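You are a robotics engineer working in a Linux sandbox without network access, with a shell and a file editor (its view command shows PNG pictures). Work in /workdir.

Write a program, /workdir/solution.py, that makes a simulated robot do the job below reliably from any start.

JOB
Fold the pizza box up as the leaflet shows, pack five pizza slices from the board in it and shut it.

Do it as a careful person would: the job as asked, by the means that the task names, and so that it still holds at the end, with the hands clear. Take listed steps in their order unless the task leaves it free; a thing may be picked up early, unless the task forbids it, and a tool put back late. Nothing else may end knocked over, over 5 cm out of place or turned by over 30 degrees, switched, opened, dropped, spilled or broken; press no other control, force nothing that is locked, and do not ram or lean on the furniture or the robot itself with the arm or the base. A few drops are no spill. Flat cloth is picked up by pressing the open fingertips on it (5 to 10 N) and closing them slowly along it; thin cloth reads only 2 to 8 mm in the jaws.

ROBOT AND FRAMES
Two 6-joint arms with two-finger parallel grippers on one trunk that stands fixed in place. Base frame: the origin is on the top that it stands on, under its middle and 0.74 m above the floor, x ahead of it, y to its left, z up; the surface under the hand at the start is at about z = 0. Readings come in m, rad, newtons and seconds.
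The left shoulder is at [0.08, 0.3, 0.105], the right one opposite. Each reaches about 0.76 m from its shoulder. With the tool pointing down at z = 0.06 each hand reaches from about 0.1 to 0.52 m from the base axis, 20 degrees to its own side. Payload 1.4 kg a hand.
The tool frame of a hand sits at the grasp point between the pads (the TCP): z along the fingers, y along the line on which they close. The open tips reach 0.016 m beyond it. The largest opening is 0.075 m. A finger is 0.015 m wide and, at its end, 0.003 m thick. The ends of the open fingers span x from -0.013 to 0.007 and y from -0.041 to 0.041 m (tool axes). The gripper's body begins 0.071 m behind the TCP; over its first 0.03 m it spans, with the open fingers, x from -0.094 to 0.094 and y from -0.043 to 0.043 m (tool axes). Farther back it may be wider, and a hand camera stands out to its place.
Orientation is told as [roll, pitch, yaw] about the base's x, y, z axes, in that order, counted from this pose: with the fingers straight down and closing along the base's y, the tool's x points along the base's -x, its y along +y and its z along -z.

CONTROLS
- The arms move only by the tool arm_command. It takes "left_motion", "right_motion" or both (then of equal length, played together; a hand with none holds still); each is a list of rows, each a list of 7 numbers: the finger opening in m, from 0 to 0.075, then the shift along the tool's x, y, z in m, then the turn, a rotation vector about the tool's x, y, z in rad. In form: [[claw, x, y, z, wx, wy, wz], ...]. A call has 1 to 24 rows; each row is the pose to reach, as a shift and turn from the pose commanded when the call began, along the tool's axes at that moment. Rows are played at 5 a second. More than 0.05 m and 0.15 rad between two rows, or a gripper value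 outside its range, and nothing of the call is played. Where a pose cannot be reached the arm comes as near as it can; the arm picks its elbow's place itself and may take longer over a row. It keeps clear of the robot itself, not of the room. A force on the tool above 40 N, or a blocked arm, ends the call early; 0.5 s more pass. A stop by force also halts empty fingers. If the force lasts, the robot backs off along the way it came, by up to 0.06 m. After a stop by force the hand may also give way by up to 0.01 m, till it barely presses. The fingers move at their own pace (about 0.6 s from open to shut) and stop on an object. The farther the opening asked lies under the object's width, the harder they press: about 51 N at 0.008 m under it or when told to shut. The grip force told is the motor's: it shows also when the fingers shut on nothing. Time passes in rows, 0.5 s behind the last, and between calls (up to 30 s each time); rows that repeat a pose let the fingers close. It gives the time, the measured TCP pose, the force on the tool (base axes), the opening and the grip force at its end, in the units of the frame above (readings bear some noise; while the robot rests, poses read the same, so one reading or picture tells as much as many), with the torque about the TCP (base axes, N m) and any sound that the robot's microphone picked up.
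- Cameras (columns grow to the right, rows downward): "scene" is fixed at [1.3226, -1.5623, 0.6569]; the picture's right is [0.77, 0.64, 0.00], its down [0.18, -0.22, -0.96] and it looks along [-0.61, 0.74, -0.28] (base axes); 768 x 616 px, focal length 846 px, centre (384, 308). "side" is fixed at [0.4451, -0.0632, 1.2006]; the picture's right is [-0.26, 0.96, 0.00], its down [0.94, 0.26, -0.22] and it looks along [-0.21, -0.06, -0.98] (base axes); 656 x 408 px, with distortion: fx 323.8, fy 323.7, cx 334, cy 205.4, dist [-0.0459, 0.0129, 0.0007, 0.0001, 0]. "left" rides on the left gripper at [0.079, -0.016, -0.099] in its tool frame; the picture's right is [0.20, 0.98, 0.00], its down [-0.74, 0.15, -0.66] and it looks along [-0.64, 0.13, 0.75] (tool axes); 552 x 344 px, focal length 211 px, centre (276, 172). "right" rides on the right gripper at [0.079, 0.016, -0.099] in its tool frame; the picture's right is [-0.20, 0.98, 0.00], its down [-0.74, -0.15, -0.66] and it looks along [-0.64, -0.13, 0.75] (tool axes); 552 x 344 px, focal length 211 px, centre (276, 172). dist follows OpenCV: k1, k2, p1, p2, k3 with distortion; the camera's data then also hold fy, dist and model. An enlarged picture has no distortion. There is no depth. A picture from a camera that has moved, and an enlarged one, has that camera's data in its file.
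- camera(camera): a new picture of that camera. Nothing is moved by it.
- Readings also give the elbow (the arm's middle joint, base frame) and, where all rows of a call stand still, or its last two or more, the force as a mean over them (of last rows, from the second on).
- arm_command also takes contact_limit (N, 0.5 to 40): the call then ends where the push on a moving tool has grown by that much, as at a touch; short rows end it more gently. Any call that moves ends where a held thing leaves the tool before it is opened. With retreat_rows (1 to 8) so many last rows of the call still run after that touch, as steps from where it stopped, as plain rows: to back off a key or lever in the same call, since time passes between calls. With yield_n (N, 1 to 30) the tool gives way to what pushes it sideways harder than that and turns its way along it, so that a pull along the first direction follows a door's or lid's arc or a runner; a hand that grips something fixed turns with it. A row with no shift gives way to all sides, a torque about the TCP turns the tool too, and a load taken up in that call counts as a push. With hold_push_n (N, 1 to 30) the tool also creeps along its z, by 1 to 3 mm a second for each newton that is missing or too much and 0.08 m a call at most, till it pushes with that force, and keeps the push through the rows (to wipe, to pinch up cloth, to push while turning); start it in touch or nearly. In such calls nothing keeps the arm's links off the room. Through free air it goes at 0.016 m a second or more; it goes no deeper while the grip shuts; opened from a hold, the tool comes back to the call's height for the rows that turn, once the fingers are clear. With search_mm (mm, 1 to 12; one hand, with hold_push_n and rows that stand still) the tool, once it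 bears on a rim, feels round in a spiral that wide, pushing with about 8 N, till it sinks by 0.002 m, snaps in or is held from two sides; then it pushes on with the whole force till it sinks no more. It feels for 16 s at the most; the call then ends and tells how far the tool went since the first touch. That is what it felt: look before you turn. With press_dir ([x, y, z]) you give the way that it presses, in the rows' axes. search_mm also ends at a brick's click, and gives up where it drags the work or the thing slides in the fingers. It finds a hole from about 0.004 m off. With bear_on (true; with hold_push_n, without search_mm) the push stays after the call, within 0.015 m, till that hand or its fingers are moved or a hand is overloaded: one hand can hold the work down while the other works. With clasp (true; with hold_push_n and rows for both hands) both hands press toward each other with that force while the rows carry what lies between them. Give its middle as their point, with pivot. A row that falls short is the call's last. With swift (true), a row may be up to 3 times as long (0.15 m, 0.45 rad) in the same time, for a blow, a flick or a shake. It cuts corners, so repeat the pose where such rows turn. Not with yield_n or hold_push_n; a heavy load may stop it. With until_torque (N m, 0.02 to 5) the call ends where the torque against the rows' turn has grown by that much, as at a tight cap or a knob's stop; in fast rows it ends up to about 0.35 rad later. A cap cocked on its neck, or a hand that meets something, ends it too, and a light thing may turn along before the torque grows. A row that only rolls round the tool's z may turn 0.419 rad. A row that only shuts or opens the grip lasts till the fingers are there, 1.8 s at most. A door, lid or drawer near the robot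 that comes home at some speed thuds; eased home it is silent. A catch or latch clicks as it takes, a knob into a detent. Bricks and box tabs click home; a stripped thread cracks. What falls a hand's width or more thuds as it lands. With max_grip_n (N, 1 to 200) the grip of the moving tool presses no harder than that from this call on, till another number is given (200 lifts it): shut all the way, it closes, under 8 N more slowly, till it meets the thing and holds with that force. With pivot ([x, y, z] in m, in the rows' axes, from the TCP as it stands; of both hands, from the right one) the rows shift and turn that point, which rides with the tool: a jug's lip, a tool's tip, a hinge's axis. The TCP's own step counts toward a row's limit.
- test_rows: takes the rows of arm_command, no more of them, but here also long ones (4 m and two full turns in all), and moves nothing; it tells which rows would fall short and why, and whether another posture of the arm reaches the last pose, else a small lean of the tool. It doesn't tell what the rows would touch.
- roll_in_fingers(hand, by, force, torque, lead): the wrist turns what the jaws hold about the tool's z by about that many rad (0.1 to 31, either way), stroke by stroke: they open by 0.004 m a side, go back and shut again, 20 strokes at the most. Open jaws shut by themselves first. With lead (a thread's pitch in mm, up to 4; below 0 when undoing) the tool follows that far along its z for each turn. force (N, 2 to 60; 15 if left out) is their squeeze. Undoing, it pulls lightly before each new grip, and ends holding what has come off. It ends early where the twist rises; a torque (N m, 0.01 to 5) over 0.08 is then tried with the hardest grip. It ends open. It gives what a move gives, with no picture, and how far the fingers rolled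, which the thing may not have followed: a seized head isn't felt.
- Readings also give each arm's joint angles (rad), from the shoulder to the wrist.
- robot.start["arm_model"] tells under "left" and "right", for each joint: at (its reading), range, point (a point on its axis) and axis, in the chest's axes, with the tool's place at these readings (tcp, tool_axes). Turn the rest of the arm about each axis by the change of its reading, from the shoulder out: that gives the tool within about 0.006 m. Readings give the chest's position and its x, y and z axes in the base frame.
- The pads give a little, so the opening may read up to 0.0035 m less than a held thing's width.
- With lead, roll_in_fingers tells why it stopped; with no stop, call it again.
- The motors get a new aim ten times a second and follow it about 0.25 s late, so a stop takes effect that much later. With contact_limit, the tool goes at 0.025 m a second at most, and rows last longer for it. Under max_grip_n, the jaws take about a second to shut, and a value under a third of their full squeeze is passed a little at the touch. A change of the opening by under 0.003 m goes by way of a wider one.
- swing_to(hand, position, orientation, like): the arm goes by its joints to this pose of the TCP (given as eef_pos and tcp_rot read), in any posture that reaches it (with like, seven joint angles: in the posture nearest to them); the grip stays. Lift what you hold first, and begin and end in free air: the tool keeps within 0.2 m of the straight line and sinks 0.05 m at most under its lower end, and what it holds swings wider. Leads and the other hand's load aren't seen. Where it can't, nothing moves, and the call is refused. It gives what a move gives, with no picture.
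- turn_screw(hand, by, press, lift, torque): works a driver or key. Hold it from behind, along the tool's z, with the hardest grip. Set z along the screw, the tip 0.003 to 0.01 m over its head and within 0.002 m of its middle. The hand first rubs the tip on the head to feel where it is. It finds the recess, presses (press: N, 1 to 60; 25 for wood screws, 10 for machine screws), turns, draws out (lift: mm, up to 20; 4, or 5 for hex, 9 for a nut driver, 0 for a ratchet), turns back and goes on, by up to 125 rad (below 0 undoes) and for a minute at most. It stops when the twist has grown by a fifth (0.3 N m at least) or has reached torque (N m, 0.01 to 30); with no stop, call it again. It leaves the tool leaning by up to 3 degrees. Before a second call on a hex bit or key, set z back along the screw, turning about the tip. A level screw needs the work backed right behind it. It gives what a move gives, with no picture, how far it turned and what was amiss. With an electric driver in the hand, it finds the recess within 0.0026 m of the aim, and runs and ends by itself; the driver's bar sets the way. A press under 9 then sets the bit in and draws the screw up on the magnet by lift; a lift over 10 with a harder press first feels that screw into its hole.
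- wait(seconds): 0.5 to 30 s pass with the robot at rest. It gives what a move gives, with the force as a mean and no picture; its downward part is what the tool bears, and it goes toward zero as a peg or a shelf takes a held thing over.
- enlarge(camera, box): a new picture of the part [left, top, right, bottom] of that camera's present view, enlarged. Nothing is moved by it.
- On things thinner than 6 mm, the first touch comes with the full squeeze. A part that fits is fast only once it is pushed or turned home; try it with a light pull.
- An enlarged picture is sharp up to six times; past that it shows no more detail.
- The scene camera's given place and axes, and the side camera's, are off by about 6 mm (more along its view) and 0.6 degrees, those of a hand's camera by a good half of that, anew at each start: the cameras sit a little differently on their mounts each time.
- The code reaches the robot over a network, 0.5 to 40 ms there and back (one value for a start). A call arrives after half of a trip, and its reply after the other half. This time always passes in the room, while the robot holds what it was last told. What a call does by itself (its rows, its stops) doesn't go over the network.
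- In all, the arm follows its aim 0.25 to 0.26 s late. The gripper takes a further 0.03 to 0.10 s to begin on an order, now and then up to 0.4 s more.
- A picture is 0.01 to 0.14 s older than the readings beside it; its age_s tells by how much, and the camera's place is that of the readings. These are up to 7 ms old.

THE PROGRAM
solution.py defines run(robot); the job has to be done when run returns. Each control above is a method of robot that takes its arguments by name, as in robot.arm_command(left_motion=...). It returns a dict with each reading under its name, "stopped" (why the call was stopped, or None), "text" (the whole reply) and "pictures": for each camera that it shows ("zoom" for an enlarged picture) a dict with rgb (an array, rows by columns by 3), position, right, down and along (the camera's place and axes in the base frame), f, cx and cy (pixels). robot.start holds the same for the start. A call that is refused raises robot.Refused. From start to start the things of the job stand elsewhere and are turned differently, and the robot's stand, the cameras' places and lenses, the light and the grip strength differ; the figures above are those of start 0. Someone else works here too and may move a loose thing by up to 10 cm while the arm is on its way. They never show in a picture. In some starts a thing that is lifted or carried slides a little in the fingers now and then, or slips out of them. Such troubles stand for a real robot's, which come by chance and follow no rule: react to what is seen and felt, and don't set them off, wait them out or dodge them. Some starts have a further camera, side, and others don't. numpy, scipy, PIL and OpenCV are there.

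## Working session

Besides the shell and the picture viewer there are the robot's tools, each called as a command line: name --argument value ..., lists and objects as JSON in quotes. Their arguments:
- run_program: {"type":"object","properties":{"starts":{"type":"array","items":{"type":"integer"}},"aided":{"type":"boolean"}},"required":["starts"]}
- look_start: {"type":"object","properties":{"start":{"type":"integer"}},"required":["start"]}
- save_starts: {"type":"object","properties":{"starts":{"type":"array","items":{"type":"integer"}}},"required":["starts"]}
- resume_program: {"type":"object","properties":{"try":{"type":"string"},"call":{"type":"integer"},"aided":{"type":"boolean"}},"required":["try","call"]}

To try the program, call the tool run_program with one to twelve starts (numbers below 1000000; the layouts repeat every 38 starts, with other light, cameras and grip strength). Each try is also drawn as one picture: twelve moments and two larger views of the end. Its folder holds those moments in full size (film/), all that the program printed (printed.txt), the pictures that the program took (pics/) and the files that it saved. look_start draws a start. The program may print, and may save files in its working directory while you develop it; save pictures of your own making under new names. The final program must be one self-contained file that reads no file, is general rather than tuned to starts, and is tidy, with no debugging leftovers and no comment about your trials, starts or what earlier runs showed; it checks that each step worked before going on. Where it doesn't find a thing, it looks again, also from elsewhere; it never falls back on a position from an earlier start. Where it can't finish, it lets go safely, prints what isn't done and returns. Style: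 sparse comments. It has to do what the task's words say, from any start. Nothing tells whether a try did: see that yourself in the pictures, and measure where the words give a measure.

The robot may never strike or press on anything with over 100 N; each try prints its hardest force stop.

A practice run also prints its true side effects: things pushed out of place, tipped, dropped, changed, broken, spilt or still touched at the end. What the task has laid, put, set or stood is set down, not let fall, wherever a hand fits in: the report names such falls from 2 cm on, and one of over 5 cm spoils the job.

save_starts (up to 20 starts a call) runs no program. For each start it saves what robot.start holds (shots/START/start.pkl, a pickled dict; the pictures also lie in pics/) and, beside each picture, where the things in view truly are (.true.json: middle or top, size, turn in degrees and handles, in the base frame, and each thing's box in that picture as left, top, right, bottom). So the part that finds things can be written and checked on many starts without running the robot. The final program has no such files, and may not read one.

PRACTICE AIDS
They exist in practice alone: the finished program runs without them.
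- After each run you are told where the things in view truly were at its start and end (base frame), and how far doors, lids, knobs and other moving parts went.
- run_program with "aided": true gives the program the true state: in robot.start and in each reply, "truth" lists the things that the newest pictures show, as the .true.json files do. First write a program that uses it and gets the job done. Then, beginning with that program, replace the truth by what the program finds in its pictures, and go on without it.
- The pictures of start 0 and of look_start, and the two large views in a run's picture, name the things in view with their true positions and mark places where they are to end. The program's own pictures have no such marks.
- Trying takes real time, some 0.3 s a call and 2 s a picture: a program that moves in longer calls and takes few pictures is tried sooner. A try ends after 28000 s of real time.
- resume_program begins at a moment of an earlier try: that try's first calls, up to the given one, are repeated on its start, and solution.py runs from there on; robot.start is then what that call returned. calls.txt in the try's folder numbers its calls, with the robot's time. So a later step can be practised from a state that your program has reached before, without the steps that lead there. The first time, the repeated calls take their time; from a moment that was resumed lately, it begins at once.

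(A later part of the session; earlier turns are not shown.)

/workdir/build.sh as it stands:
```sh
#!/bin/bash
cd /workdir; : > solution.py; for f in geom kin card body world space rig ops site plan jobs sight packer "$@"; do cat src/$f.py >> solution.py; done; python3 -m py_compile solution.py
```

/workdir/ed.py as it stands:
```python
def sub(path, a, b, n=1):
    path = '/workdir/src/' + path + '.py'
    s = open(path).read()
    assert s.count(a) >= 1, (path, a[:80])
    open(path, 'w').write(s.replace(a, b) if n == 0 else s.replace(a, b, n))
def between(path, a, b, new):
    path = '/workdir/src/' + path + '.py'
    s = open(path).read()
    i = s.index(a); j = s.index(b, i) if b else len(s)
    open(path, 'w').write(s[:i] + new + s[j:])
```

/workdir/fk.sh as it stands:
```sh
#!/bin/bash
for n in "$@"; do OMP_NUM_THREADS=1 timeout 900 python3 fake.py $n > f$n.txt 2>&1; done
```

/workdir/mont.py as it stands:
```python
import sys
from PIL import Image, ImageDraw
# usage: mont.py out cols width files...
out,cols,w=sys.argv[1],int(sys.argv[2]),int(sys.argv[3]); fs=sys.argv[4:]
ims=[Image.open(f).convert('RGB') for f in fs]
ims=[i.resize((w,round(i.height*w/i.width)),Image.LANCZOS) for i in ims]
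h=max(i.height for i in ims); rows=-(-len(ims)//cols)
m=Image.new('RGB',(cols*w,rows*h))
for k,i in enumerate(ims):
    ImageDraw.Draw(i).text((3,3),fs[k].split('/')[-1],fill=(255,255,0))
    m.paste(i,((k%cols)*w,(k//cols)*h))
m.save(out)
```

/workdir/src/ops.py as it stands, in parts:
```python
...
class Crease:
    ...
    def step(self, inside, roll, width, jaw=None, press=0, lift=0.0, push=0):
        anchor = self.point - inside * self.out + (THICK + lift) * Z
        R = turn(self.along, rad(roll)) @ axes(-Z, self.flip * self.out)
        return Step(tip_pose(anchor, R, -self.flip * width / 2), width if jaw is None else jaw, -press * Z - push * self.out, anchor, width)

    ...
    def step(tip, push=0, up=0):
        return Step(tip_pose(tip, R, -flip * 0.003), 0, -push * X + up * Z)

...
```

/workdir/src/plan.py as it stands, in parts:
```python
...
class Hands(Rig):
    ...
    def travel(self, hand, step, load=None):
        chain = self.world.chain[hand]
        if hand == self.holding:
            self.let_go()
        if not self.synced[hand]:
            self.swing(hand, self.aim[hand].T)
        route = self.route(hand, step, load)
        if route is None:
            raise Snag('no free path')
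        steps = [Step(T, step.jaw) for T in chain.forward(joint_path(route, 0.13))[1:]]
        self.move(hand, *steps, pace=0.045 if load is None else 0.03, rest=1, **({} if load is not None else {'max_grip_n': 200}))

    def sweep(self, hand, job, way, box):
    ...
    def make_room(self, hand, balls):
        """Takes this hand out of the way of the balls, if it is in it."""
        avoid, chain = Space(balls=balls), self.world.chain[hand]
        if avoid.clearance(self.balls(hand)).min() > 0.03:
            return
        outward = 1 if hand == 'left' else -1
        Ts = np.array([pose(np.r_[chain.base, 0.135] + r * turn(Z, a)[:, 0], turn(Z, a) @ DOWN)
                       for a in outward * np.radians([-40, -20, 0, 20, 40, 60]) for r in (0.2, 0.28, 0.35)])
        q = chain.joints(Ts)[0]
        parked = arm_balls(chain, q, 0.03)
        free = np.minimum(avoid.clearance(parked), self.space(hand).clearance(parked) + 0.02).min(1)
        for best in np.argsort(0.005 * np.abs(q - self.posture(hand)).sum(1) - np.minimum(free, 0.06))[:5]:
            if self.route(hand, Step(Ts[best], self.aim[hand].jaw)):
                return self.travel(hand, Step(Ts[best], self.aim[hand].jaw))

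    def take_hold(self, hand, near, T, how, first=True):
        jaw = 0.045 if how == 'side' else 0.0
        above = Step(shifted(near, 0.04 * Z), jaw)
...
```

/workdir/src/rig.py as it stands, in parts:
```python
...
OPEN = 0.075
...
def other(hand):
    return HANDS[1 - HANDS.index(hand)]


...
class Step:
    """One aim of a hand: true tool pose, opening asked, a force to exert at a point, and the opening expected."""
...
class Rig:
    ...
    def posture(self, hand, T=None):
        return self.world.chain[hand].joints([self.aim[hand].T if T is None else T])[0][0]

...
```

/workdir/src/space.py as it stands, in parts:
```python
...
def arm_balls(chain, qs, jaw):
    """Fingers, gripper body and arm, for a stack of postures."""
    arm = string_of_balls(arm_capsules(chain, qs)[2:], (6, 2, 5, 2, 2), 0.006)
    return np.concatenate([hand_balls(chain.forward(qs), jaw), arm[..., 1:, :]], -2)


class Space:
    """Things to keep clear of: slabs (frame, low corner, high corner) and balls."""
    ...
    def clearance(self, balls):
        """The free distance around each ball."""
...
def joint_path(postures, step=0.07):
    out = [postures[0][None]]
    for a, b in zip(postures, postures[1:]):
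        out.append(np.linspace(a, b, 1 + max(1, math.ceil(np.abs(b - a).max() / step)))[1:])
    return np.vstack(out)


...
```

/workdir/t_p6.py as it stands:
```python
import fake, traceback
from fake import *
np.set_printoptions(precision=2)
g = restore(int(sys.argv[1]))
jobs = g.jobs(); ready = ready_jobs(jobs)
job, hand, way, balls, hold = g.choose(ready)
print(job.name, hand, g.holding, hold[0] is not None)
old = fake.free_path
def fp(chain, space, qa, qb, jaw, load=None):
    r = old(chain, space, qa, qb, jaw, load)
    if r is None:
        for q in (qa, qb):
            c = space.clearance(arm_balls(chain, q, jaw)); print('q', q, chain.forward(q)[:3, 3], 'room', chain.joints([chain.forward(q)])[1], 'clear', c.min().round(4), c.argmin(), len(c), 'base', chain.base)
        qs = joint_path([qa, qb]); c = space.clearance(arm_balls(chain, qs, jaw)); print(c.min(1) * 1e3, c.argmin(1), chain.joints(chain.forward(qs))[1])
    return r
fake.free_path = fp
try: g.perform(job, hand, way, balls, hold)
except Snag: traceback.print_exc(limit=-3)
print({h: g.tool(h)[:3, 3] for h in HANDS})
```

```bash
cd /workdir && cat > e_3.py <<'E'
from ed import *
sub('plan', '''        route = self.route(hand, step, load)
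        if route is None:
''', '''        route = self.route(hand, step, load)
        if route is None and not self.holding:
            self.park(other(hand), arm_balls(chain, joint_path([self.posture(hand), self.posture(hand, step.T)]), OPEN))
            route = self.route(hand, step, load)
        if route is None:
''')
sub('plan', '''        avoid, chain = Space(balls=balls), self.world.chain[hand]
        if avoid.clearance(self.balls(hand)).min() > 0.03:
            return
        outward''', '''        if Space(balls=balls).clearance(self.balls(hand)).min() < 0.035 and not self.park(hand, balls) and not self.holding:
            self.park(other(hand), self.balls(hand))
            self.park(hand, balls)

    def park(self, hand, balls):
        avoid, chain = Space(balls=balls), self.world.chain[hand]
        outward''')
sub('plan', '''[:5]:
            if self.route(hand, Step(Ts[best], self.aim[hand].jaw)):
                return self.travel(hand, Step(Ts[best], self.aim[hand].jaw))
''', '''[:3]:
            if self.route(hand, Step(Ts[best], self.aim[hand].jaw)):
                self.travel(hand, Step(Ts[best], self.aim[hand].jaw))
                return True
''')
E
python3 e_3.py; python3 t_p6.py 18 2>&1 | cut -c1-200 | tail -n 3;  (./fk.sh 18 0 1 4 &  ./fk.sh 5 7 9 11; wait); for n in 18 0 1 4 5 7 9 11; do echo == $n; grep -h -e SNAG -e nearer f$n.txt; tail -n 1 f$n.txt; done
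```

```text
q [-0.    0.2   1.57  1.38  1.57 -0.  ] [0.34 0.3  0.14] room [0.16] clear 0.0607 52 68 base [0.06 0.3 ]
[  9.56  -6.39 -17.01 -20.84 -17.25 -14.41 -21.39 -19.66 -24.45 -21.56 -10.34   3.43  16.2   34.29  55.87  60.66  60.66  60.66  60.67  60.67  60.68] [67 67 67 67 67 67 67 67 67 67 67 67 67 67 67 52 52
{'left': array([0.37, 0.13, 0.12]), 'right': array([ 0.19, -0.05,  0.02])}
== 18
nearer [610. 375.] [444. 339.] cpu 0.6
nearer [577. 445.] [429. 373.] cpu 0.3
nearer [637. 303.] [444. 339.] cpu 0.5
DONE 614 drags 4 cpu 137
== 0
DONE 575 drags 4 cpu 96
== 1
DONE 584 drags 5 cpu 108
== 4
DONE 603 drags 8 cpu 106
== 5
DONE 532 drags 6 cpu 144
== 7
DONE 599 drags 5 cpu 130
== 9
DONE 691 drags 8 cpu 138
== 11
DONE 588 drags 5 cpu 92
```

```bash
cd /workdir && ./build.sh dev e18 && cat brief.py seg.sh last.sh && ls runs | tail -n 3
```

```text
import sys,re,glob
for d in sorted(glob.glob(f'/workdir/runs/{sys.argv[1]}_*')):
    L=open(d+'/log.txt').read().split('\n')
    print('==',d.split('_')[-1],L[0][:90] if L[0].startswith('variant') else '')
    out=[]; st={}; peak={}
    def flush():
        if out and peak: out[-1]+=' '+','.join(f'{k}{peak[k]}>{st[k]}' if peak[k]!=st[k] else f'{k}{st[k]}' for k in peak if abs(peak[k]-b0.get(k,0))>9 or abs(st[k]-b0.get(k,0))>5)
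    b0={}
    for l in L:
        if l.startswith('#'):
            flush(); peak={}; b0=dict(st)
            m=re.match(r"# \('(\w+)', '?([\w+-]+)'?\) (\w)",l)
            out.append(f'{m[1]} {m[2]} {m[3]}:' if m else re.sub(r'\s+',' ',l[2:].split('cpu')[0]))
        elif l.startswith('SNAG') and out: out[-1]+=' SNAG('+(re.search(r'\d+ N',l) or re.search(r'(?<=SNAG).{0,26}',l))[0].strip()+')'
        elif l.startswith('real'): out.append(l)
        elif ' tip=' in l:
            for k,v in re.findall(r' ([a-z]{3,5}[+-]?)=(-?\d+)(?= |$)',l):
                st[k]=int(v); peak[k]=max(peak.get(k,-99),int(v))
    print(' | '.join(out))
#!/bin/bash
# seg.sh run pattern [nth]
awk -v p="$2" -v k="${3:-1}" '/^#/{f=0; if (index($0,p)) {n++; if (n==k) f=1}} f' runs/$1/log.txt | grep -v "TEXT" | sed -E 's/ cpu [0-9.]+//; s/stopped: stopped in //; s/the force on the tool passed its limit//; s/\(the readings.*//' | grep -v '^SNAG stopped' | cut -c1-130
#!/bin/bash
cd /workdir; d=$(ls -d runs/* | tail -1); echo $d; cat $d/log.txt | cut -c1-200; tail -5 $d/printed.txt; f=$(ls $d/pics/*.png | grep -v 000_ | grep "${3:-zoom}" | tail -${4:-12}); [ -n "$f" ] && python3 mont.py pics/m.png ${1:-3} ${2:-480} $f
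045_start77
045_start87
045_start90
```

run_program --starts '[0,2,3,5,8,10,12,14,17,19]' --aided true

```text
start 0: the program ran to its end; ended at 1504 s after 622 calls; force stops 1, the hardest at 40 N; side effects: none; picture: runs/046_start0/film.png
truly, at the start (base frame, m): pizza box middle [0.256, -0.2, 0.002], turned 87.0 degrees; pizza slice middle [0.381, 0.085, 0.022], turned -90.0 degrees; pizza box inside top [0.254, -0.2, 0.003], turned 87.0 degrees; pizza slice middle [0.243, 0.202, 0.022], turned -91.0 degrees; pizza slice middle [0.387, 0.168, 0.022], turned -97.0 degrees; pizza slice middle [0.237, 0.125, 0.022], turned -95.0 degrees; pizza slice middle [0.237, 0.048, 0.022], turned -92.0 degrees; pizza box left front ear middle [0.354, -0.355, 0.002], turned to -0.0 degrees (shut 90.0, open 0.0); pizza box inner wall middle [0.415, -0.207, 0.002], turned to -0.0 degrees (shut 90.0, open 0.0); pizza box wall top middle [0.387, -0.206, 0.002], turned to -0.0 degrees (shut 90.0, open 0.0); pizza box front wall middle [0.359, -0.205, 0.002], turned to -0.0 degrees (shut 90.0, open 0.0); pizza box left side middle [0.249, -0.351, 0.002], turned to 0.0 degrees (shut 90.0, open 0.0); board middle [0.312, 0.122, 0.006], turned -93.0 degrees; pizza box right front ear middle [0.367, -0.054, 0.002], turned to -0.0 degrees (shut 90.0, open 0.0); pizza box left back ear middle [0.146, -0.346, 0.002], turned to 0.0 degrees (shut 90.0, open 0.0); pizza box back wall middle [0.152, -0.195, 0.002], turned to -0.0 degrees (shut 90.0, open 0.0)
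truly, at the end (base frame, m): pizza box middle [0.377, -0.355, 0.003], turned -118.0 degrees; pizza slice middle [0.382, 0.087, 0.022], turned -90.0 degrees; pizza box inside top [0.378, -0.356, 0.004], turned -118.0 degrees; pizza slice middle [0.243, 0.203, 0.022], turned -90.0 degrees; pizza slice middle [0.388, 0.17, 0.022], turned -97.0 degrees; pizza slice middle [0.238, 0.127, 0.022], turned -94.0 degrees; pizza slice middle [0.266, 0.034, 0.022], turned -97.0 degrees; pizza box inner wall middle [0.267, -0.296, 0.044], turned to 49.0 degrees (shut 90.0, open 0.0); pizza box front wall middle [0.286, -0.307, 0.009], turned to 14.4 degrees (shut 90.0, open 0.0); pizza box wall top middle [0.263, -0.295, 0.018], turned to 41.2 degrees (shut 90.0, open 0.0); pizza box left front ear middle [0.35, -0.226, 0.029], turned to 72.9 degrees (shut 90.0, open 0.0); pizza box right front ear middle [0.255, -0.405, 0.031], turned to 72.8 degrees (shut 90.0, open 0.0); pizza box left side middle [0.438, -0.241, 0.026], turned to 83.2 degrees (shut 90.0, open 0.0); board middle [0.313, 0.124, 0.006], turned -92.0 degrees; pizza box right side middle [0.316, -0.469, 0.028], turned to 84.3 degrees (shut 90.0, open 0.0); pizza box left back ear middle [0.493, -0.301, 0.029], turned to 85.6 degrees (shut 90.0, open 0.0)
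truly, parts that move: pizza box left front ear turns from 90 (shut) to 0 (open) degrees: -0 at the start, -10.2 to 135.9 on the way, 72.9 at the end; pizza box inner wall turns from 90 (shut) to 0 (open) degrees: -0 at the start, -0.4 to 108 on the way, 49 at the end; pizza box wall top turns from 90 (shut) to 0 (open) degrees: -0 at the start, -0.3 to 98.4 on the way, 41.2 at the end; pizza box front wall turns from 90 (shut) to 0 (open) degrees: -0 at the start, -1.6 to 92.3 on the way, 14.4 at the end; pizza box left side turns from 90 (shut) to 0 (open) degrees: 0 at the start, 0 to 141 on the way, 83.2 at the end; pizza box right front ear turns from 90 (shut) to 0 (open) degrees: -0 at the start, -12.5 to 135.7 on the way, 72.8 at the end; pizza box left back ear turns from 90 (shut) to 0 (open) degrees: 0 at the start, -10.4 to 160 on the way, 85.6 at the end; pizza box back wall turns from 90 (shut) to 0 (open) degrees: -0 at the start, -0.9 to 0.4 on the way, -0.9 at the end
Not done: OUT OF TIME; 0 of 5 slices are packed.

start 2: the program ran to its end; ended at 1503 s after 729 calls; force stops 6, the hardest at 51 N; side effects: pizza box lid is still touched; picture: runs/046_start2/film.png
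truly, at the start (base frame, m): pizza box middle [0.431, -0.309, 0.002], turned 103.0 degrees; pizza slice middle [0.482, 0.127, 0.022], turned 144.0 degrees; pizza box inside top [0.43, -0.309, 0.003], turned 103.0 degrees; pizza slice middle [0.423, 0.175, 0.022], turned 140.0 degrees; pizza slice middle [0.372, 0.028, 0.022], turned 138.0 degrees; pizza slice middle [0.359, 0.219, 0.022], turned 143.0 degrees; pizza slice middle [0.307, 0.08, 0.022], turned 145.0 degrees; pizza box back wall middle [0.33, -0.331, 0.002], turned to -0.0 degrees (shut 90.0, open 0.0); pizza box right side middle [0.398, -0.161, 0.002], turned to 0.0 degrees (shut 90.0, open 0.0); pizza box front wall middle [0.533, -0.286, 0.002], turned to -0.0 degrees (shut 90.0, open 0.0); pizza box right back ear middle [0.298, -0.184, 0.002], turned to 0.0 degrees (shut 90.0, open 0.0); pizza box wall top middle [0.56, -0.28, 0.002], turned to -0.0 degrees (shut 90.0, open 0.0); board middle [0.377, 0.116, 0.006], turned 142.0 degrees; pizza box lid middle [0.234, -0.353, 0.002], turned to 0.0 degrees (shut 90.0, open 0.0); pizza box left side middle [0.464, -0.456, 0.002], turned to 0.0 degrees (shut 90.0, open 0.0); pizza box left back ear middle [0.364, -0.479, 0.002], turned to 0.0 degrees (shut 90.0, open 0.0)
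truly, at the end (base frame, m): pizza box middle [0.389, -0.274, 0.002], turned 162.0 degrees; pizza slice middle [0.473, -0.307, 0.013], turned 162.0 degrees; pizza box inside top [0.388, -0.275, 0.003], turned 162.0 degrees; pizza slice middle [0.43, -0.293, 0.013], turned 162.0 degrees; pizza slice middle [0.389, -0.282, 0.013], turned -18.0 degrees; pizza slice middle [0.349, -0.265, 0.013], turned -17.0 degrees; pizza slice middle [0.308, -0.255, 0.013], turned -18.0 degrees; pizza box lid flap middle [0.385, -0.286, 0.187], turned to 80.0 degrees (shut 90.0, open 0.0); pizza box wall top middle [0.412, -0.201, 0.05], turned to 91.5 degrees (shut 90.0, open 0.0); pizza box right front ear middle [0.319, -0.172, 0.026], turned to 89.6 degrees (shut 90.0, open 0.0); pizza box front wall middle [0.413, -0.198, 0.026], turned to 89.4 degrees (shut 90.0, open 0.0); pizza box inner wall middle [0.411, -0.205, 0.026], turned to 87.6 degrees (shut 90.0, open 0.0); pizza box lid middle [0.371, -0.328, 0.121], turned to 21.3 degrees (shut 90.0, open 0.0); pizza box right side middle [0.268, -0.235, 0.026], turned to 89.7 degrees (shut 90.0, open 0.0); pizza box left lid wing middle [0.493, -0.347, 0.117], turned to 91.0 degrees (shut 90.0, open 0.0); pizza box right lid wing middle [0.262, -0.273, 0.117], turned to 93.3 degrees (shut 90.0, open 0.0)
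truly, parts that move: pizza box back wall turns from 90 (shut) to 0 (open) degrees: -0 at the start, -1.3 to 90.5 on the way, 90.5 at the end; pizza box right side turns from 90 (shut) to 0 (open) degrees: 0 at the start, 0 to 141.1 on the way, 89.7 at the end; pizza box front wall turns from 90 (shut) to 0 (open) degrees: -0 at the start, -1.1 to 92.9 on the way, 89.4 at the end; pizza box right back ear turns from 90 (shut) to 0 (open) degrees: 0 at the start, -10.5 to 159.1 on the way, 87 at the end; pizza box wall top turns from 90 (shut) to 0 (open) degrees: -0 at the start, -0.4 to 96.7 on the way, 91.5 at the end; pizza box lid turns from 90 (shut) to 0 (open) degrees: 0 at the start, -1.4 to 31.4 on the way, 21.3 at the end; pizza box left side turns from 90 (shut) to 0 (open) degrees: 0 at the start, 0 to 140.7 on the way, 89.7 at the end; pizza box left back ear turns from 90 (shut) to 0 (open) degrees: 0 at the start, -10.1 to 167.8 on the way, 91.5 at the end
Not done: OUT OF TIME; 5 of 5 slices are packed.

start 3: the program ran to its end; ended at 1410 s after 756 calls; force stops 3, the hardest at 52 N; side effects: none; picture: runs/046_start3/film.png
truly, at the start (base frame, m): pizza box middle [0.221, 0.09, 0.002], turned 133.0 degrees; pizza slice middle [0.424, 0.3, 0.022], turned 54.0 degrees; pizza box inside top [0.22, 0.089, 0.003], turned 133.0 degrees; pizza slice middle [0.613, 0.331, 0.022], turned 59.0 degrees; pizza slice middle [0.576, 0.264, 0.022], turned 56.0 degrees; pizza slice middle [0.534, 0.199, 0.022], turned 60.0 degrees; pizza slice middle [0.47, 0.369, 0.022], turned 61.0 degrees; board middle [0.512, 0.303, 0.006], turned 58.0 degrees; pizza box inner wall middle [0.338, 0.198, 0.002], turned to -0.0 degrees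 (shut 90.0, open 0.0); pizza box wall top middle [0.318, 0.18, 0.002], turned to -0.0 degrees (shut 90.0, open 0.0); pizza box front wall middle [0.297, 0.161, 0.002], turned to -0.0 degrees (shut 90.0, open 0.0); pizza box right front ear middle [0.195, 0.273, 0.002], turned to -0.0 degrees (shut 90.0, open 0.0); pizza box left front ear middle [0.401, 0.051, 0.002], turned to -0.0 degrees (shut 90.0, open 0.0); pizza box left back ear middle [0.248, -0.09, 0.002], turned to 0.0 degrees (shut 90.0, open 0.0); pizza box left lid wing middle [0.166, -0.152, 0.002], turned to 0.0 degrees (shut 90.0, open 0.0); pizza box left side middle [0.324, -0.02, 0.002], turned to 0.0 degrees (shut 90.0, open 0.0)
truly, at the end (base frame, m): pizza box middle [0.273, 0.008, 0.002], turned 171.0 degrees; pizza slice middle [0.351, -0.008, 0.013], turned -8.0 degrees; pizza box inside top [0.273, 0.006, 0.003], turned 171.0 degrees; pizza slice middle [0.31, -0.001, 0.013], turned -8.0 degrees; pizza slice middle [0.269, 0.002, 0.013], turned -8.0 degrees; pizza slice middle [0.228, 0.01, 0.013], turned -8.0 degrees; pizza slice middle [0.186, 0.017, 0.013], turned -8.0 degrees; pizza box left lid wing middle [0.368, -0.165, 0.085], turned to 93.1 degrees (shut 90.0, open 0.0); pizza box lid flap middle [0.241, -0.193, 0.152], turned to 55.3 degrees (shut 90.0, open 0.0); pizza box lid middle [0.246, -0.159, 0.072], turned to 45.5 degrees (shut 90.0, open 0.0); pizza box wall top middle [0.285, 0.083, 0.051], turned to 82.7 degrees (shut 90.0, open 0.0); pizza box inner wall middle [0.284, 0.079, 0.027], turned to 96.4 degrees (shut 90.0, open 0.0); pizza box front wall middle [0.285, 0.086, 0.026], turned to 89.5 degrees (shut 90.0, open 0.0); pizza box left back ear middle [0.358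, -0.084, 0.026], turned to 88.2 degrees (shut 90.0, open 0.0); pizza box left front ear middle [0.381, 0.067, 0.026], turned to 89.6 degrees (shut 90.0, open 0.0); pizza box back wall middle [0.257, -0.094, 0.006], turned to 10.3 degrees (shut 90.0, open 0.0)
truly, parts that move: pizza box inner wall turns from 90 (shut) to 0 (open) degrees: -0 at the start, -0.1 to 110.8 on the way, 96.4 at the end; pizza box wall top turns from 90 (shut) to 0 (open) degrees: -0 at the start, -0.1 to 97.1 on the way, 82.7 at the end; pizza box front wall turns from 90 (shut) to 0 (open) degrees: -0 at the start, -0.2 to 92.7 on the way, 89.5 at the end; pizza box right front ear turns from 90 (shut) to 0 (open) degrees: -0 at the start, -10.7 to 135.7 on the way, 89.6 at the end; pizza box left front ear turns from 90 (shut) to 0 (open) degrees: -0 at the start, -10.5 to 136.6 on the way, 89.6 at the end; pizza box left back ear turns from 90 (shut) to 0 (open) degrees: 0 at the start, -10.7 to 167.4 on the way, 88.2 at the end; pizza box left lid wing turns from 90 (shut) to 0 (open) degrees: 0 at the start, 0 to 168.4 on the way, 93.1 at the end; pizza box left side turns from 90 (shut) to 0 (open) degrees: 0 at the start, 0 to 140.8 on the way, 90.1 at the end
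The box is folded, packed and shut.

start 5: the program ran to its end; ended at 71 s after 37 calls; force stops 0; side effects: none; picture: runs/046_start5/film.png
truly, at the start (base frame, m): pizza box middle [0.252, 0.087, 0.002], turned 77.0 degrees; pizza slice middle [0.39, 0.374, 0.022], turned -142.0 degrees; pizza box inside top [0.25, 0.088, 0.003], turned 77.0 degrees; pizza slice middle [0.51, 0.287, 0.022], turned -140.0 degrees; pizza slice middle [0.578, 0.335, 0.022], turned -147.0 degrees; pizza slice middle [0.449, 0.423, 0.022], turned -145.0 degrees; pizza slice middle [0.512, 0.468, 0.022], turned -141.0 degrees; pizza box left front ear middle [0.32, -0.083, 0.002], turned to -0.0 degrees (shut 90.0, open 0.0); pizza box right lid wing middle [0.083, 0.27, 0.002], turned to 0.0 degrees (shut 90.0, open 0.0); pizza box right back ear middle [0.185, 0.257, 0.002], turned to 0.0 degrees (shut 90.0, open 0.0); pizza box left side middle [0.218, -0.06, 0.002], turned to 0.0 degrees (shut 90.0, open 0.0); pizza box right side middle [0.286, 0.235, 0.002], turned to 0.0 degrees (shut 90.0, open 0.0); pizza box inner wall middle [0.407, 0.052, 0.002], turned to -0.0 degrees (shut 90.0, open 0.0); pizza box wall top middle [0.38, 0.058, 0.002], turned to -0.0 degrees (shut 90.0, open 0.0); pizza box front wall middle [0.353, 0.064, 0.002], turned to -0.0 degrees (shut 90.0, open 0.0); board middle [0.494, 0.363, 0.006], turned -143.0 degrees
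truly, at the end (base frame, m): pizza box middle [0.252, 0.087, 0.002], turned 77.0 degrees; pizza slice middle [0.39, 0.374, 0.022], turned -142.0 degrees; pizza box inside top [0.25, 0.088, 0.003], turned 77.0 degrees; pizza slice middle [0.51, 0.287, 0.022], turned -140.0 degrees; pizza slice middle [0.578, 0.335, 0.022], turned -147.0 degrees; pizza slice middle [0.449, 0.423, 0.022], turned -145.0 degrees; pizza slice middle [0.512, 0.468, 0.022], turned -141.0 degrees; pizza box right front ear middle [0.388, 0.211, 0.002], turned to -0.0 degrees (shut 90.0, open 0.0); pizza box right side middle [0.286, 0.235, 0.002], turned to 0.0 degrees (shut 90.0, open 0.0); pizza box front wall middle [0.353, 0.064, 0.002], turned to -0.0 degrees (shut 90.0, open 0.0); pizza box wall top middle [0.38, 0.058, 0.002], turned to -0.0 degrees (shut 90.0, open 0.0); pizza box inner wall middle [0.407, 0.052, 0.002], turned to -0.0 degrees (shut 90.0, open 0.0); board middle [0.494, 0.363, 0.006], turned -143.0 degrees; pizza box left front ear middle [0.32, -0.083, 0.002], turned to -0.0 degrees (shut 90.0, open 0.0); pizza box right back ear middle [0.185, 0.257, 0.002], turned to 0.0 degrees (shut 90.0, open 0.0); pizza box back wall middle [0.151, 0.11, 0.002], turned to -0.0 degrees (shut 90.0, open 0.0)
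truly, parts that move: pizza box left front ear turns from 90 (shut) to 0 (open) degrees: -0 at the start, -0 to -0 on the way, -0 at the end; pizza box right lid wing turns from 90 (shut) to 0 (open) degrees: 0 at the start, 0 to 0 on the way, 0 at the end; pizza box right back ear turns from 90 (shut) to 0 (open) degrees: 0 at the start, 0 to 0 on the way, 0 at the end; pizza box left side turns from 90 (shut) to 0 (open) degrees: 0 at the start, 0 to 0 on the way, 0 at the end; pizza box right side turns from 90 (shut) to 0 (open) degrees: 0 at the start, 0 to 0 on the way, 0 at the end; pizza box inner wall turns from 90 (shut) to 0 (open) degrees: -0 at the start, -0 to -0 on the way, -0 at the end; pizza box wall top turns from 90 (shut) to 0 (open) degrees: -0 at the start, -0 to -0 on the way, -0 at the end; pizza box front wall turns from 90 (shut) to 0 (open) degrees: -0 at the start, -0 to -0 on the way, -0 at the end
Not done: the box was not found; 0 of 5 slices are packed.

start 8: the program ran to its end; ended at 877 s after 425 calls; force stops 2, the hardest at 48 N; side effects: none; picture: runs/046_start8/film.png
truly, at the start (base frame, m): pizza box middle [0.255, -0.305, 0.002], turned 98.0 degrees; pizza slice middle [0.36, 0.069, 0.022], turned 105.0 degrees; pizza box inside top [0.253, -0.306, 0.003], turned 98.0 degrees; pizza slice middle [0.211, 0.058, 0.022], turned 110.0 degrees; pizza slice middle [0.381, -0.005, 0.022], turned 109.0 degrees; pizza slice middle [0.334, 0.141, 0.022], turned 108.0 degrees; pizza slice middle [0.234, -0.022, 0.022], turned 103.0 degrees; pizza box wall top middle [0.385, -0.286, 0.002], turned to -0.0 degrees (shut 90.0, open 0.0); pizza box inner wall middle [0.412, -0.282, 0.002], turned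 to -0.0 degrees (shut 90.0, open 0.0); pizza box front wall middle [0.358, -0.29, 0.002], turned to -0.0 degrees (shut 90.0, open 0.0); pizza box left front ear middle [0.381, -0.439, 0.002], turned to -0.0 degrees (shut 90.0, open 0.0); pizza box right front ear middle [0.337, -0.141, 0.002], turned to -0.0 degrees (shut 90.0, open 0.0); pizza box left side middle [0.277, -0.455, 0.002], turned to 0.0 degrees (shut 90.0, open 0.0); pizza box right side middle [0.233, -0.156, 0.002], turned to 0.0 degrees (shut 90.0, open 0.0); pizza box back wall middle [0.152, -0.321, 0.002], turned to -0.0 degrees (shut 90.0, open 0.0); board middle [0.289, 0.047, 0.006], turned 107.0 degrees
truly, at the end (base frame, m): pizza box middle [0.985, 0.004, -0.69], turned -68.0 degrees; pizza slice middle [0.355, 0.099, 0.022], turned 101.0 degrees; pizza box inside top [0.984, 0.003, -0.691], turned -68.0 degrees; pizza slice middle [0.206, 0.096, 0.022], turned 107.0 degrees; pizza slice middle [0.371, 0.024, 0.022], turned 105.0 degrees; pizza slice middle [0.333, 0.173, 0.022], turned 104.0 degrees; pizza slice middle [0.223, 0.016, 0.022], turned 100.0 degrees; board middle [0.282, 0.083, 0.006], turned 103.0 degrees
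truly, parts that move: pizza box wall top turns from 90 (shut) to 0 (open) degrees: -0 at the start, -0.3 to 97.8 on the way, 78.8 at the end; pizza box inner wall turns from 90 (shut) to 0 (open) degrees: -0 at the start, -1.5 to 113.2 on the way, 100.2 at the end; pizza box front wall turns from 90 (shut) to 0 (open) degrees: -0 at the start, -0.4 to 93.6 on the way, 89.5 at the end; pizza box left front ear turns from 90 (shut) to 0 (open) degrees: -0 at the start, -9.2 to 135.7 on the way, 89.6 at the end; pizza box right front ear turns from 90 (shut) to 0 (open) degrees: -0 at the start, -7.8 to 135.4 on the way, 89.6 at the end; pizza box left side turns from 90 (shut) to 0 (open) degrees: 0 at the start, 0 to 140.4 on the way, 90 at the end; pizza box right side turns from 90 (shut) to 0 (open) degrees: 0 at the start, 0 to 139.8 on the way, 90 at the end; pizza box back wall turns from 90 (shut) to 0 (open) degrees: -0 at the start, -1.3 to 0.2 on the way, -0.7 at the end
Not done: the box was lost from sight; 0 of 5 slices are packed.

start 10: the program ran to its end; ended at 1292 s after 509 calls; force stops 3, the hardest at 49 N; side effects: none; picture: runs/046_start10/film.png
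truly, at the start (base frame, m): pizza box middle [0.18, 0.054, 0.002], turned 136.0 degrees; pizza slice middle [0.528, 0.372, 0.022], turned 155.0 degrees; pizza box inside top [0.178, 0.053, 0.003], turned 136.0 degrees; pizza slice middle [0.599, 0.341, 0.022], turned 152.0 degrees; pizza slice middle [0.578, 0.186, 0.022], turned 150.0 degrees; pizza slice middle [0.667, 0.305, 0.022], turned 156.0 degrees; pizza slice middle [0.505, 0.225, 0.022], turned 157.0 degrees; board middle [0.566, 0.274, 0.006], turned 154.0 degrees; pizza box inner wall middle [0.289, 0.169, 0.002], turned to -0.0 degrees (shut 90.0, open 0.0); pizza box wall top middle [0.271, 0.149, 0.002], turned to -0.0 degrees (shut 90.0, open 0.0); pizza box front wall middle [0.251, 0.129, 0.002], turned to -0.0 degrees (shut 90.0, open 0.0); pizza box left back ear middle [0.218, -0.125, 0.002], turned to 0.0 degrees (shut 90.0, open 0.0); pizza box left side middle [0.289, -0.05, 0.002], turned to 0.0 degrees (shut 90.0, open 0.0); pizza box right front ear middle [0.143, 0.234, 0.002], turned to -0.0 degrees (shut 90.0, open 0.0); pizza box left lid wing middle [0.14, -0.192, 0.002], turned to 0.0 degrees (shut 90.0, open 0.0); pizza box left front ear middle [0.361, 0.026, 0.002], turned to -0.0 degrees (shut 90.0, open 0.0)
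truly, at the end (base frame, m): pizza box middle [0.249, -0.006, 0.002], turned 139.0 degrees; pizza slice middle [0.531, 0.375, 0.022], turned 154.0 degrees; pizza box inside top [0.248, -0.007, 0.003], turned 139.0 degrees; pizza slice middle [0.601, 0.344, 0.022], turned 151.0 degrees; pizza slice middle [0.578, 0.189, 0.022], turned 149.0 degrees; pizza slice middle [0.668, 0.307, 0.022], turned 155.0 degrees; pizza slice middle [0.505, 0.229, 0.022], turned 156.0 degrees; pizza box inner wall middle [0.319, 0.073, 0.07], turned to 18.4 degrees (shut 90.0, open 0.0); pizza box wall top middle [0.322, 0.077, 0.043], turned to 33.8 degrees (shut 90.0, open 0.0); pizza box front wall middle [0.312, 0.065, 0.021], turned to 50.9 degrees (shut 90.0, open 0.0); pizza box right front ear middle [0.226, 0.122, 0.03], turned to 80.6 degrees (shut 90.0, open 0.0); pizza box left lid wing middle [0.219, -0.253, 0.002], turned to 0.6 degrees (shut 90.0, open 0.0); pizza box left front ear middle [0.384, -0.02, 0.036], turned to 85.4 degrees (shut 90.0, open 0.0); pizza box left back ear middle [0.283, -0.137, 0.035], turned to 89.4 degrees (shut 90.0, open 0.0); pizza box right side middle [0.152, 0.08, 0.026], turned to 81.7 degrees (shut 90.0, open 0.0); pizza box left side middle [0.352, -0.096, 0.024], turned to 65.3 degrees (shut 90.0, open 0.0)
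truly, parts that move: pizza box inner wall turns from 90 (shut) to 0 (open) degrees: -0 at the start, -1.2 to 38.2 on the way, 18.4 at the end; pizza box wall top turns from 90 (shut) to 0 (open) degrees: -0 at the start, -0.3 to 61 on the way, 33.8 at the end; pizza box front wall turns from 90 (shut) to 0 (open) degrees: -0 at the start, -0.5 to 94.5 on the way, 50.9 at the end; pizza box left back ear turns from 90 (shut) to 0 (open) degrees: 0 at the start, -10.7 to 170.1 on the way, 89.4 at the end; pizza box left side turns from 90 (shut) to 0 (open) degrees: 0 at the start, 0 to 141.1 on the way, 65.3 at the end; pizza box right front ear turns from 90 (shut) to 0 (open) degrees: -0 at the start, -12.3 to 136.1 on the way, 80.6 at the end; pizza box left lid wing turns from 90 (shut) to 0 (open) degrees: 0 at the start, 0 to 0.8 on the way, 0.6 at the end; pizza box left front ear turns from 90 (shut) to 0 (open) degrees: -0 at the start, -10.5 to 148.1 on the way, 85.4 at the end
Not done: the step "lock front" did not succeed; 0 of 5 slices are packed.

start 12: the program ran to its end; ended at 1154 s after 591 calls; force stops 6, the hardest at 45 N; side effects: none; picture: runs/046_start12/film.png
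truly, at the start (base frame, m): pizza box middle [0.427, -0.24, 0.002], turned 89.0 degrees; pizza slice middle [0.306, 0.034, 0.022], turned 25.0 degrees; pizza box inside top [0.425, -0.239, 0.003], turned 89.0 degrees; pizza slice middle [0.273, 0.179, 0.022], turned 19.0 degrees; pizza slice middle [0.35, 0.21, 0.022], turned 26.0 degrees; pizza slice middle [0.377, 0.063, 0.022], turned 21.0 degrees; pizza slice middle [0.446, 0.097, 0.022], turned 24.0 degrees; pizza box back wall middle [0.323, -0.238, 0.002], turned to -0.0 degrees (shut 90.0, open 0.0); pizza box left side middle [0.425, -0.391, 0.002], turned to 0.0 degrees (shut 90.0, open 0.0); pizza box left back ear middle [0.321, -0.389, 0.002], turned to 0.0 degrees (shut 90.0, open 0.0); pizza box front wall middle [0.531, -0.241, 0.002], turned to -0.0 degrees (shut 90.0, open 0.0); pizza box left front ear middle [0.529, -0.392, 0.002], turned to 0.0 degrees (shut 90.0, open 0.0); pizza box wall top middle [0.559, -0.242, 0.002], turned to -0.0 degrees (shut 90.0, open 0.0); board middle [0.347, 0.132, 0.006], turned 23.0 degrees; pizza box lid middle [0.225, -0.236, 0.002], turned to 0.0 degrees (shut 90.0, open 0.0); pizza box inner wall middle [0.586, -0.242, 0.002], turned to -0.0 degrees (shut 90.0, open 0.0)
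truly, at the end (base frame, m): pizza box middle [0.497, -0.13, 0.002], turned -63.0 degrees; pizza slice middle [0.305, 0.036, 0.022], turned 25.0 degrees; pizza box inside top [0.499, -0.129, 0.003], turned -63.0 degrees; pizza slice middle [0.272, 0.181, 0.022], turned 19.0 degrees; pizza slice middle [0.349, 0.211, 0.022], turned 26.0 degrees; pizza slice middle [0.377, 0.064, 0.022], turned 21.0 degrees; pizza slice middle [0.446, 0.098, 0.022], turned 24.0 degrees; pizza box inner wall middle [0.404, -0.177, 0.073], turned to 30.7 degrees (shut 90.0, open 0.0); pizza box left front ear middle [0.373, -0.069, 0.035], turned to 74.7 degrees (shut 90.0, open 0.0); pizza box wall top middle [0.402, -0.178, 0.047], turned to 9.5 degrees (shut 90.0, open 0.0); pizza box front wall middle [0.415, -0.171, 0.023], turned to 58.3 degrees (shut 90.0, open 0.0); pizza box right front ear middle [0.474, -0.265, 0.035], turned to 78.4 degrees (shut 90.0, open 0.0); pizza box left side middle [0.436, -0.008, 0.024], turned to 66.3 degrees (shut 90.0, open 0.0); pizza box left back ear middle [0.516, 0.004, 0.035], turned to 87.9 degrees (shut 90.0, open 0.0); pizza box right side middle [0.558, -0.252, 0.024], turned to 66.9 degrees (shut 90.0, open 0.0); pizza box right back ear middle [0.616, -0.194, 0.035], turned to 86.0 degrees (shut 90.0, open 0.0)
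truly, parts that move: pizza box back wall turns from 90 (shut) to 0 (open) degrees: -0 at the start, -1.2 to 0.6 on the way, 0.1 at the end; pizza box left side turns from 90 (shut) to 0 (open) degrees: 0 at the start, 0 to 141.8 on the way, 66.3 at the end; pizza box left back ear turns from 90 (shut) to 0 (open) degrees: 0 at the start, -11.9 to 167.5 on the way, 87.9 at the end; pizza box front wall turns from 90 (shut) to 0 (open) degrees: -0 at the start, -2.4 to 97.6 on the way, 58.3 at the end; pizza box left front ear turns from 90 (shut) to 0 (open) degrees: 0 at the start, -11.7 to 134.9 on the way, 74.7 at the end; pizza box wall top turns from 90 (shut) to 0 (open) degrees: -0 at the start, -6.1 to 60.2 on the way, 9.5 at the end; pizza box lid turns from 90 (shut) to 0 (open) degrees: 0 at the start, -0.4 to 0 on the way, -0.4 at the end; pizza box inner wall turns from 90 (shut) to 0 (open) degrees: -0 at the start, -0.1 to 93.6 on the way, 30.7 at the end
Not done: the step "lock front" did not succeed; 0 of 5 slices are packed.

start 14: the program ran to its end; ended at 1384 s after 676 calls; force stops 5, the hardest at 47 N; side effects: none; picture: runs/046_start14/film.png
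truly, at the start (base frame, m): pizza box middle [0.262, 0.204, 0.002], turned 96.0 degrees; pizza slice middle [0.276, 0.615, 0.022], turned 96.0 degrees; pizza box inside top [0.261, 0.204, 0.003], turned 96.0 degrees; pizza slice middle [0.287, 0.538, 0.022], turned 93.0 degrees; pizza slice middle [0.291, 0.461, 0.022], turned 97.0 degrees; pizza slice middle [0.139, 0.559, 0.022], turned 98.0 degrees; pizza slice middle [0.144, 0.476, 0.022], turned 91.0 degrees; pizza box inner wall middle [0.42, 0.222, 0.002], turned to -0.0 degrees (shut 90.0, open 0.0); pizza box wall top middle [0.393, 0.219, 0.002], turned to -0.0 degrees (shut 90.0, open 0.0); pizza box front wall middle [0.365, 0.216, 0.002], turned to -0.0 degrees (shut 90.0, open 0.0); pizza box right front ear middle [0.35, 0.366, 0.002], turned to -0.0 degrees (shut 90.0, open 0.0); pizza box right side middle [0.245, 0.354, 0.002], turned to 0.0 degrees (shut 90.0, open 0.0); pizza box left front ear middle [0.383, 0.066, 0.002], turned to -0.0 degrees (shut 90.0, open 0.0); pizza box right back ear middle [0.143, 0.343, 0.002], turned to 0.0 degrees (shut 90.0, open 0.0); pizza box back wall middle [0.159, 0.192, 0.002], turned to -0.0 degrees (shut 90.0, open 0.0); pizza box left side middle [0.279, 0.054, 0.002], turned to 0.0 degrees (shut 90.0, open 0.0)
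truly, at the end (base frame, m): pizza box middle [0.27, -0.164, 0.002], turned 13.0 degrees; pizza slice middle [0.266, 0.643, 0.022], turned 100.0 degrees; pizza box inside top [0.27, -0.163, 0.003], turned 13.0 degrees; pizza slice middle [0.283, 0.568, 0.022], turned 97.0 degrees; pizza slice middle [0.294, 0.492, 0.022], turned 101.0 degrees; pizza slice middle [0.133, 0.577, 0.022], turned 103.0 degrees; pizza slice middle [0.146, 0.495, 0.022], turned 96.0 degrees; pizza box inner wall middle [0.299, -0.287, 0.046], turned to 56.1 degrees (shut 90.0, open 0.0); pizza box wall top middle [0.299, -0.289, 0.02], turned to 24.3 degrees (shut 90.0, open 0.0); pizza box back wall middle [0.247, -0.063, 0.002], turned to 0.0 degrees (shut 90.0, open 0.0); pizza box front wall middle [0.294, -0.264, 0.01], turned to 19.1 degrees (shut 90.0, open 0.0); pizza box left back ear middle [0.152, -0.115, 0.031], turned to 91.0 degrees (shut 90.0, open 0.0); pizza box left side middle [0.143, -0.194, 0.026], turned to 79.7 degrees (shut 90.0, open 0.0); pizza box right back ear middle [0.354, -0.065, 0.031], turned to 86.2 degrees (shut 90.0, open 0.0); pizza box left front ear middle [0.189, -0.27, 0.031], turned to 73.5 degrees (shut 90.0, open 0.0); pizza box right side middle [0.398, -0.135, 0.026], turned to 79.6 degrees (shut 90.0, open 0.0)
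truly, parts that move: pizza box inner wall turns from 90 (shut) to 0 (open) degrees: -0 at the start, -0.4 to 118 on the way, 56.1 at the end; pizza box wall top turns from 90 (shut) to 0 (open) degrees: -0 at the start, -0.1 to 68.5 on the way, 24.3 at the end; pizza box front wall turns from 90 (shut) to 0 (open) degrees: -0 at the start, -0.2 to 93.3 on the way, 19.1 at the end; pizza box right front ear turns from 90 (shut) to 0 (open) degrees: -0 at the start, -10.7 to 136 on the way, 73.7 at the end; pizza box right side turns from 90 (shut) to 0 (open) degrees: 0 at the start, 0 to 139.4 on the way, 79.6 at the end; pizza box left front ear turns from 90 (shut) to 0 (open) degrees: -0 at the start, -11.2 to 136 on the way, 73.5 at the end; pizza box right back ear turns from 90 (shut) to 0 (open) degrees: 0 at the start, -10.7 to 160.2 on the way, 86.2 at the end; pizza box back wall turns from 90 (shut) to 0 (open) degrees: -0 at the start, -1.2 to 0.4 on the way, 0 at the end
Not done: the step "raise front" did not succeed; 0 of 5 slices are packed.

start 17: the program ran to its end; ended at 1501 s after 587 calls; force stops 3, the hardest at 40 N; side effects: none; picture: runs/046_start17/film.png
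truly, at the start (base frame, m): pizza box middle [0.322, -0.333, 0.002], turned 74.0 degrees; pizza slice middle [0.271, 0.13, 0.022], turned -99.0 degrees; pizza box inside top [0.321, -0.332, 0.003], turned 74.0 degrees; pizza slice middle [0.283, 0.206, 0.022], turned -95.0 degrees; pizza slice middle [0.424, 0.161, 0.022], turned -101.0 degrees; pizza slice middle [0.412, 0.079, 0.022], turned -94.0 degrees; pizza slice middle [0.266, 0.053, 0.022], turned -96.0 degrees; pizza box front wall middle [0.422, -0.361, 0.002], turned to -0.0 degrees (shut 90.0, open 0.0); pizza box wall top middle [0.449, -0.368, 0.002], turned to -0.0 degrees (shut 90.0, open 0.0); pizza box right front ear middle [0.464, -0.216, 0.002], turned to -0.0 degrees (shut 90.0, open 0.0); pizza box inner wall middle [0.475, -0.376, 0.002], turned to -0.0 degrees (shut 90.0, open 0.0); pizza box right side middle [0.363, -0.187, 0.002], turned to 0.0 degrees (shut 90.0, open 0.0); board middle [0.346, 0.12, 0.006], turned -97.0 degrees; pizza box back wall middle [0.222, -0.304, 0.002], turned to -0.0 degrees (shut 90.0, open 0.0); pizza box right back ear middle [0.264, -0.159, 0.002], turned to 0.0 degrees (shut 90.0, open 0.0); pizza box left front ear middle [0.382, -0.506, 0.002], turned to -0.0 degrees (shut 90.0, open 0.0)
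truly, at the end (base frame, m): pizza box middle [0.277, -0.159, 0.002], turned -173.0 degrees; pizza slice middle [0.271, 0.13, 0.022], turned -99.0 degrees; pizza box inside top [0.277, -0.16, 0.003], turned -173.0 degrees; pizza slice middle [0.283, 0.206, 0.022], turned -95.0 degrees; pizza slice middle [0.424, 0.161, 0.022], turned -101.0 degrees; pizza slice middle [0.412, 0.079, 0.022], turned -94.0 degrees; pizza slice middle [0.266, 0.053, 0.022], turned -96.0 degrees; pizza box wall top middle [0.267, -0.083, 0.051], turned to 77.3 degrees (shut 90.0, open 0.0); pizza box inner wall middle [0.267, -0.087, 0.028], turned to 101.7 degrees (shut 90.0, open 0.0); pizza box front wall middle [0.267, -0.08, 0.026], turned to 89.6 degrees (shut 90.0, open 0.0); pizza box back wall middle [0.289, -0.26, 0.01], turned to 19.5 degrees (shut 90.0, open 0.0); pizza box left back ear middle [0.384, -0.22, 0.026], turned to 92.8 degrees (shut 90.0, open 0.0); pizza box left side middle [0.402, -0.143, 0.026], turned to 90.3 degrees (shut 90.0, open 0.0); pizza box left front ear middle [0.363, -0.071, 0.026], turned to 89.6 degrees (shut 90.0, open 0.0); pizza box right back ear middle [0.188, -0.248, 0.026], turned to 86.9 degrees (shut 90.0, open 0.0); pizza box right side middle [0.151, -0.175, 0.026], turned to 89.0 degrees (shut 90.0, open 0.0)
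truly, parts that move: pizza box front wall turns from 90 (shut) to 0 (open) degrees: -0 at the start, -1.4 to 93.3 on the way, 89.6 at the end; pizza box wall top turns from 90 (shut) to 0 (open) degrees: -0 at the start, -0.2 to 96.4 on the way, 77.3 at the end; pizza box right front ear turns from 90 (shut) to 0 (open) degrees: -0 at the start, -9.5 to 136.3 on the way, 89.6 at the end; pizza box inner wall turns from 90 (shut) to 0 (open) degrees: -0 at the start, -0 to 111.4 on the way, 101.7 at the end; pizza box right side turns from 90 (shut) to 0 (open) degrees: 0 at the start, 0 to 140.6 on the way, 89 at the end; pizza box back wall turns from 90 (shut) to 0 (open) degrees: -0 at the start, -1 to 60 on the way, 19.5 at the end; pizza box right back ear turns from 90 (shut) to 0 (open) degrees: 0 at the start, -9.7 to 159.6 on the way, 86.9 at the end; pizza box left front ear turns from 90 (shut) to 0 (open) degrees: -0 at the start, -10.1 to 135.2 on the way, 89.6 at the end
Not done: OUT OF TIME; 0 of 5 slices are packed.

start 19: the program ran to its end; ended at 71 s after 33 calls; force stops 0; side effects: none; picture: runs/046_start19/film.png
truly, at the start (base frame, m): pizza box middle [0.391, -0.302, 0.002], turned 89.0 degrees; pizza slice middle [0.453, 0.126, 0.022], turned 150.0 degrees; pizza box inside top [0.389, -0.302, 0.003], turned 89.0 degrees; pizza slice middle [0.389, 0.168, 0.022], turned 146.0 degrees; pizza slice middle [0.354, 0.016, 0.022], turned 144.0 degrees; pizza slice middle [0.284, 0.061, 0.022], turned 151.0 degrees; pizza slice middle [0.321, 0.205, 0.022], turned 149.0 degrees; pizza box front wall middle [0.494, -0.304, 0.002], turned to -0.0 degrees (shut 90.0, open 0.0); pizza box wall top middle [0.522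, -0.305, 0.002], turned to -0.0 degrees (shut 90.0, open 0.0); pizza box back wall middle [0.287, -0.3, 0.002], turned to -0.0 degrees (shut 90.0, open 0.0); pizza box inner wall middle [0.55, -0.305, 0.002], turned to -0.0 degrees (shut 90.0, open 0.0); pizza box right side middle [0.394, -0.151, 0.002], turned to 0.0 degrees (shut 90.0, open 0.0); pizza box left side middle [0.387, -0.453, 0.002], turned to 0.0 degrees (shut 90.0, open 0.0); pizza box right front ear middle [0.499, -0.153, 0.002], turned to -0.0 degrees (shut 90.0, open 0.0); pizza box left front ear middle [0.492, -0.455, 0.002], turned to -0.0 degrees (shut 90.0, open 0.0); board middle [0.349, 0.105, 0.006], turned 148.0 degrees
truly, at the end (base frame, m): pizza box middle [0.391, -0.302, 0.002], turned 89.0 degrees; pizza slice middle [0.453, 0.126, 0.022], turned 150.0 degrees; pizza box inside top [0.389, -0.302, 0.003], turned 89.0 degrees; pizza slice middle [0.389, 0.168, 0.022], turned 146.0 degrees; pizza slice middle [0.354, 0.016, 0.022], turned 144.0 degrees; pizza slice middle [0.284, 0.061, 0.022], turned 151.0 degrees; pizza slice middle [0.321, 0.205, 0.022], turned 149.0 degrees; board middle [0.349, 0.105, 0.006], turned 148.0 degrees; pizza box right side middle [0.394, -0.151, 0.002], turned to 0.0 degrees (shut 90.0, open 0.0); pizza box right front ear middle [0.499, -0.153, 0.002], turned to -0.0 degrees (shut 90.0, open 0.0); pizza box right back ear middle [0.291, -0.149, 0.002], turned to 0.0 degrees (shut 90.0, open 0.0); pizza box front wall middle [0.494, -0.304, 0.002], turned to -0.0 degrees (shut 90.0, open 0.0); pizza box wall top middle [0.522, -0.305, 0.002], turned to -0.0 degrees (shut 90.0, open 0.0); pizza box back wall middle [0.287, -0.3, 0.002], turned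 to -0.0 degrees (shut 90.0, open 0.0); pizza box right lid wing middle [0.188, -0.157, 0.002], turned to 0.0 degrees (shut 90.0, open 0.0); pizza box inner wall middle [0.55, -0.305, 0.002], turned to -0.0 degrees (shut 90.0, open 0.0)
truly, parts that move: pizza box front wall turns from 90 (shut) to 0 (open) degrees: -0 at the start, -0 to -0 on the way, -0 at the end; pizza box wall top turns from 90 (shut) to 0 (open) degrees: -0 at the start, -0 to -0 on the way, -0 at the end; pizza box back wall turns from 90 (shut) to 0 (open) degrees: -0 at the start, -0 to -0 on the way, -0 at the end; pizza box inner wall turns from 90 (shut) to 0 (open) degrees: -0 at the start, -0 to -0 on the way, -0 at the end; pizza box right side turns from 90 (shut) to 0 (open) degrees: 0 at the start, 0 to 0 on the way, 0 at the end; pizza box left side turns from 90 (shut) to 0 (open) degrees: 0 at the start, 0 to 0 on the way, 0 at the end; pizza box right front ear turns from 90 (shut) to 0 (open) degrees: -0 at the start, -0 to -0 on the way, -0 at the end; pizza box left front ear turns from 90 (shut) to 0 (open) degrees: -0 at the start, -0 to -0 on the way, -0 at the end
Not done: the box was not found; 0 of 5 slices are packed.
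```

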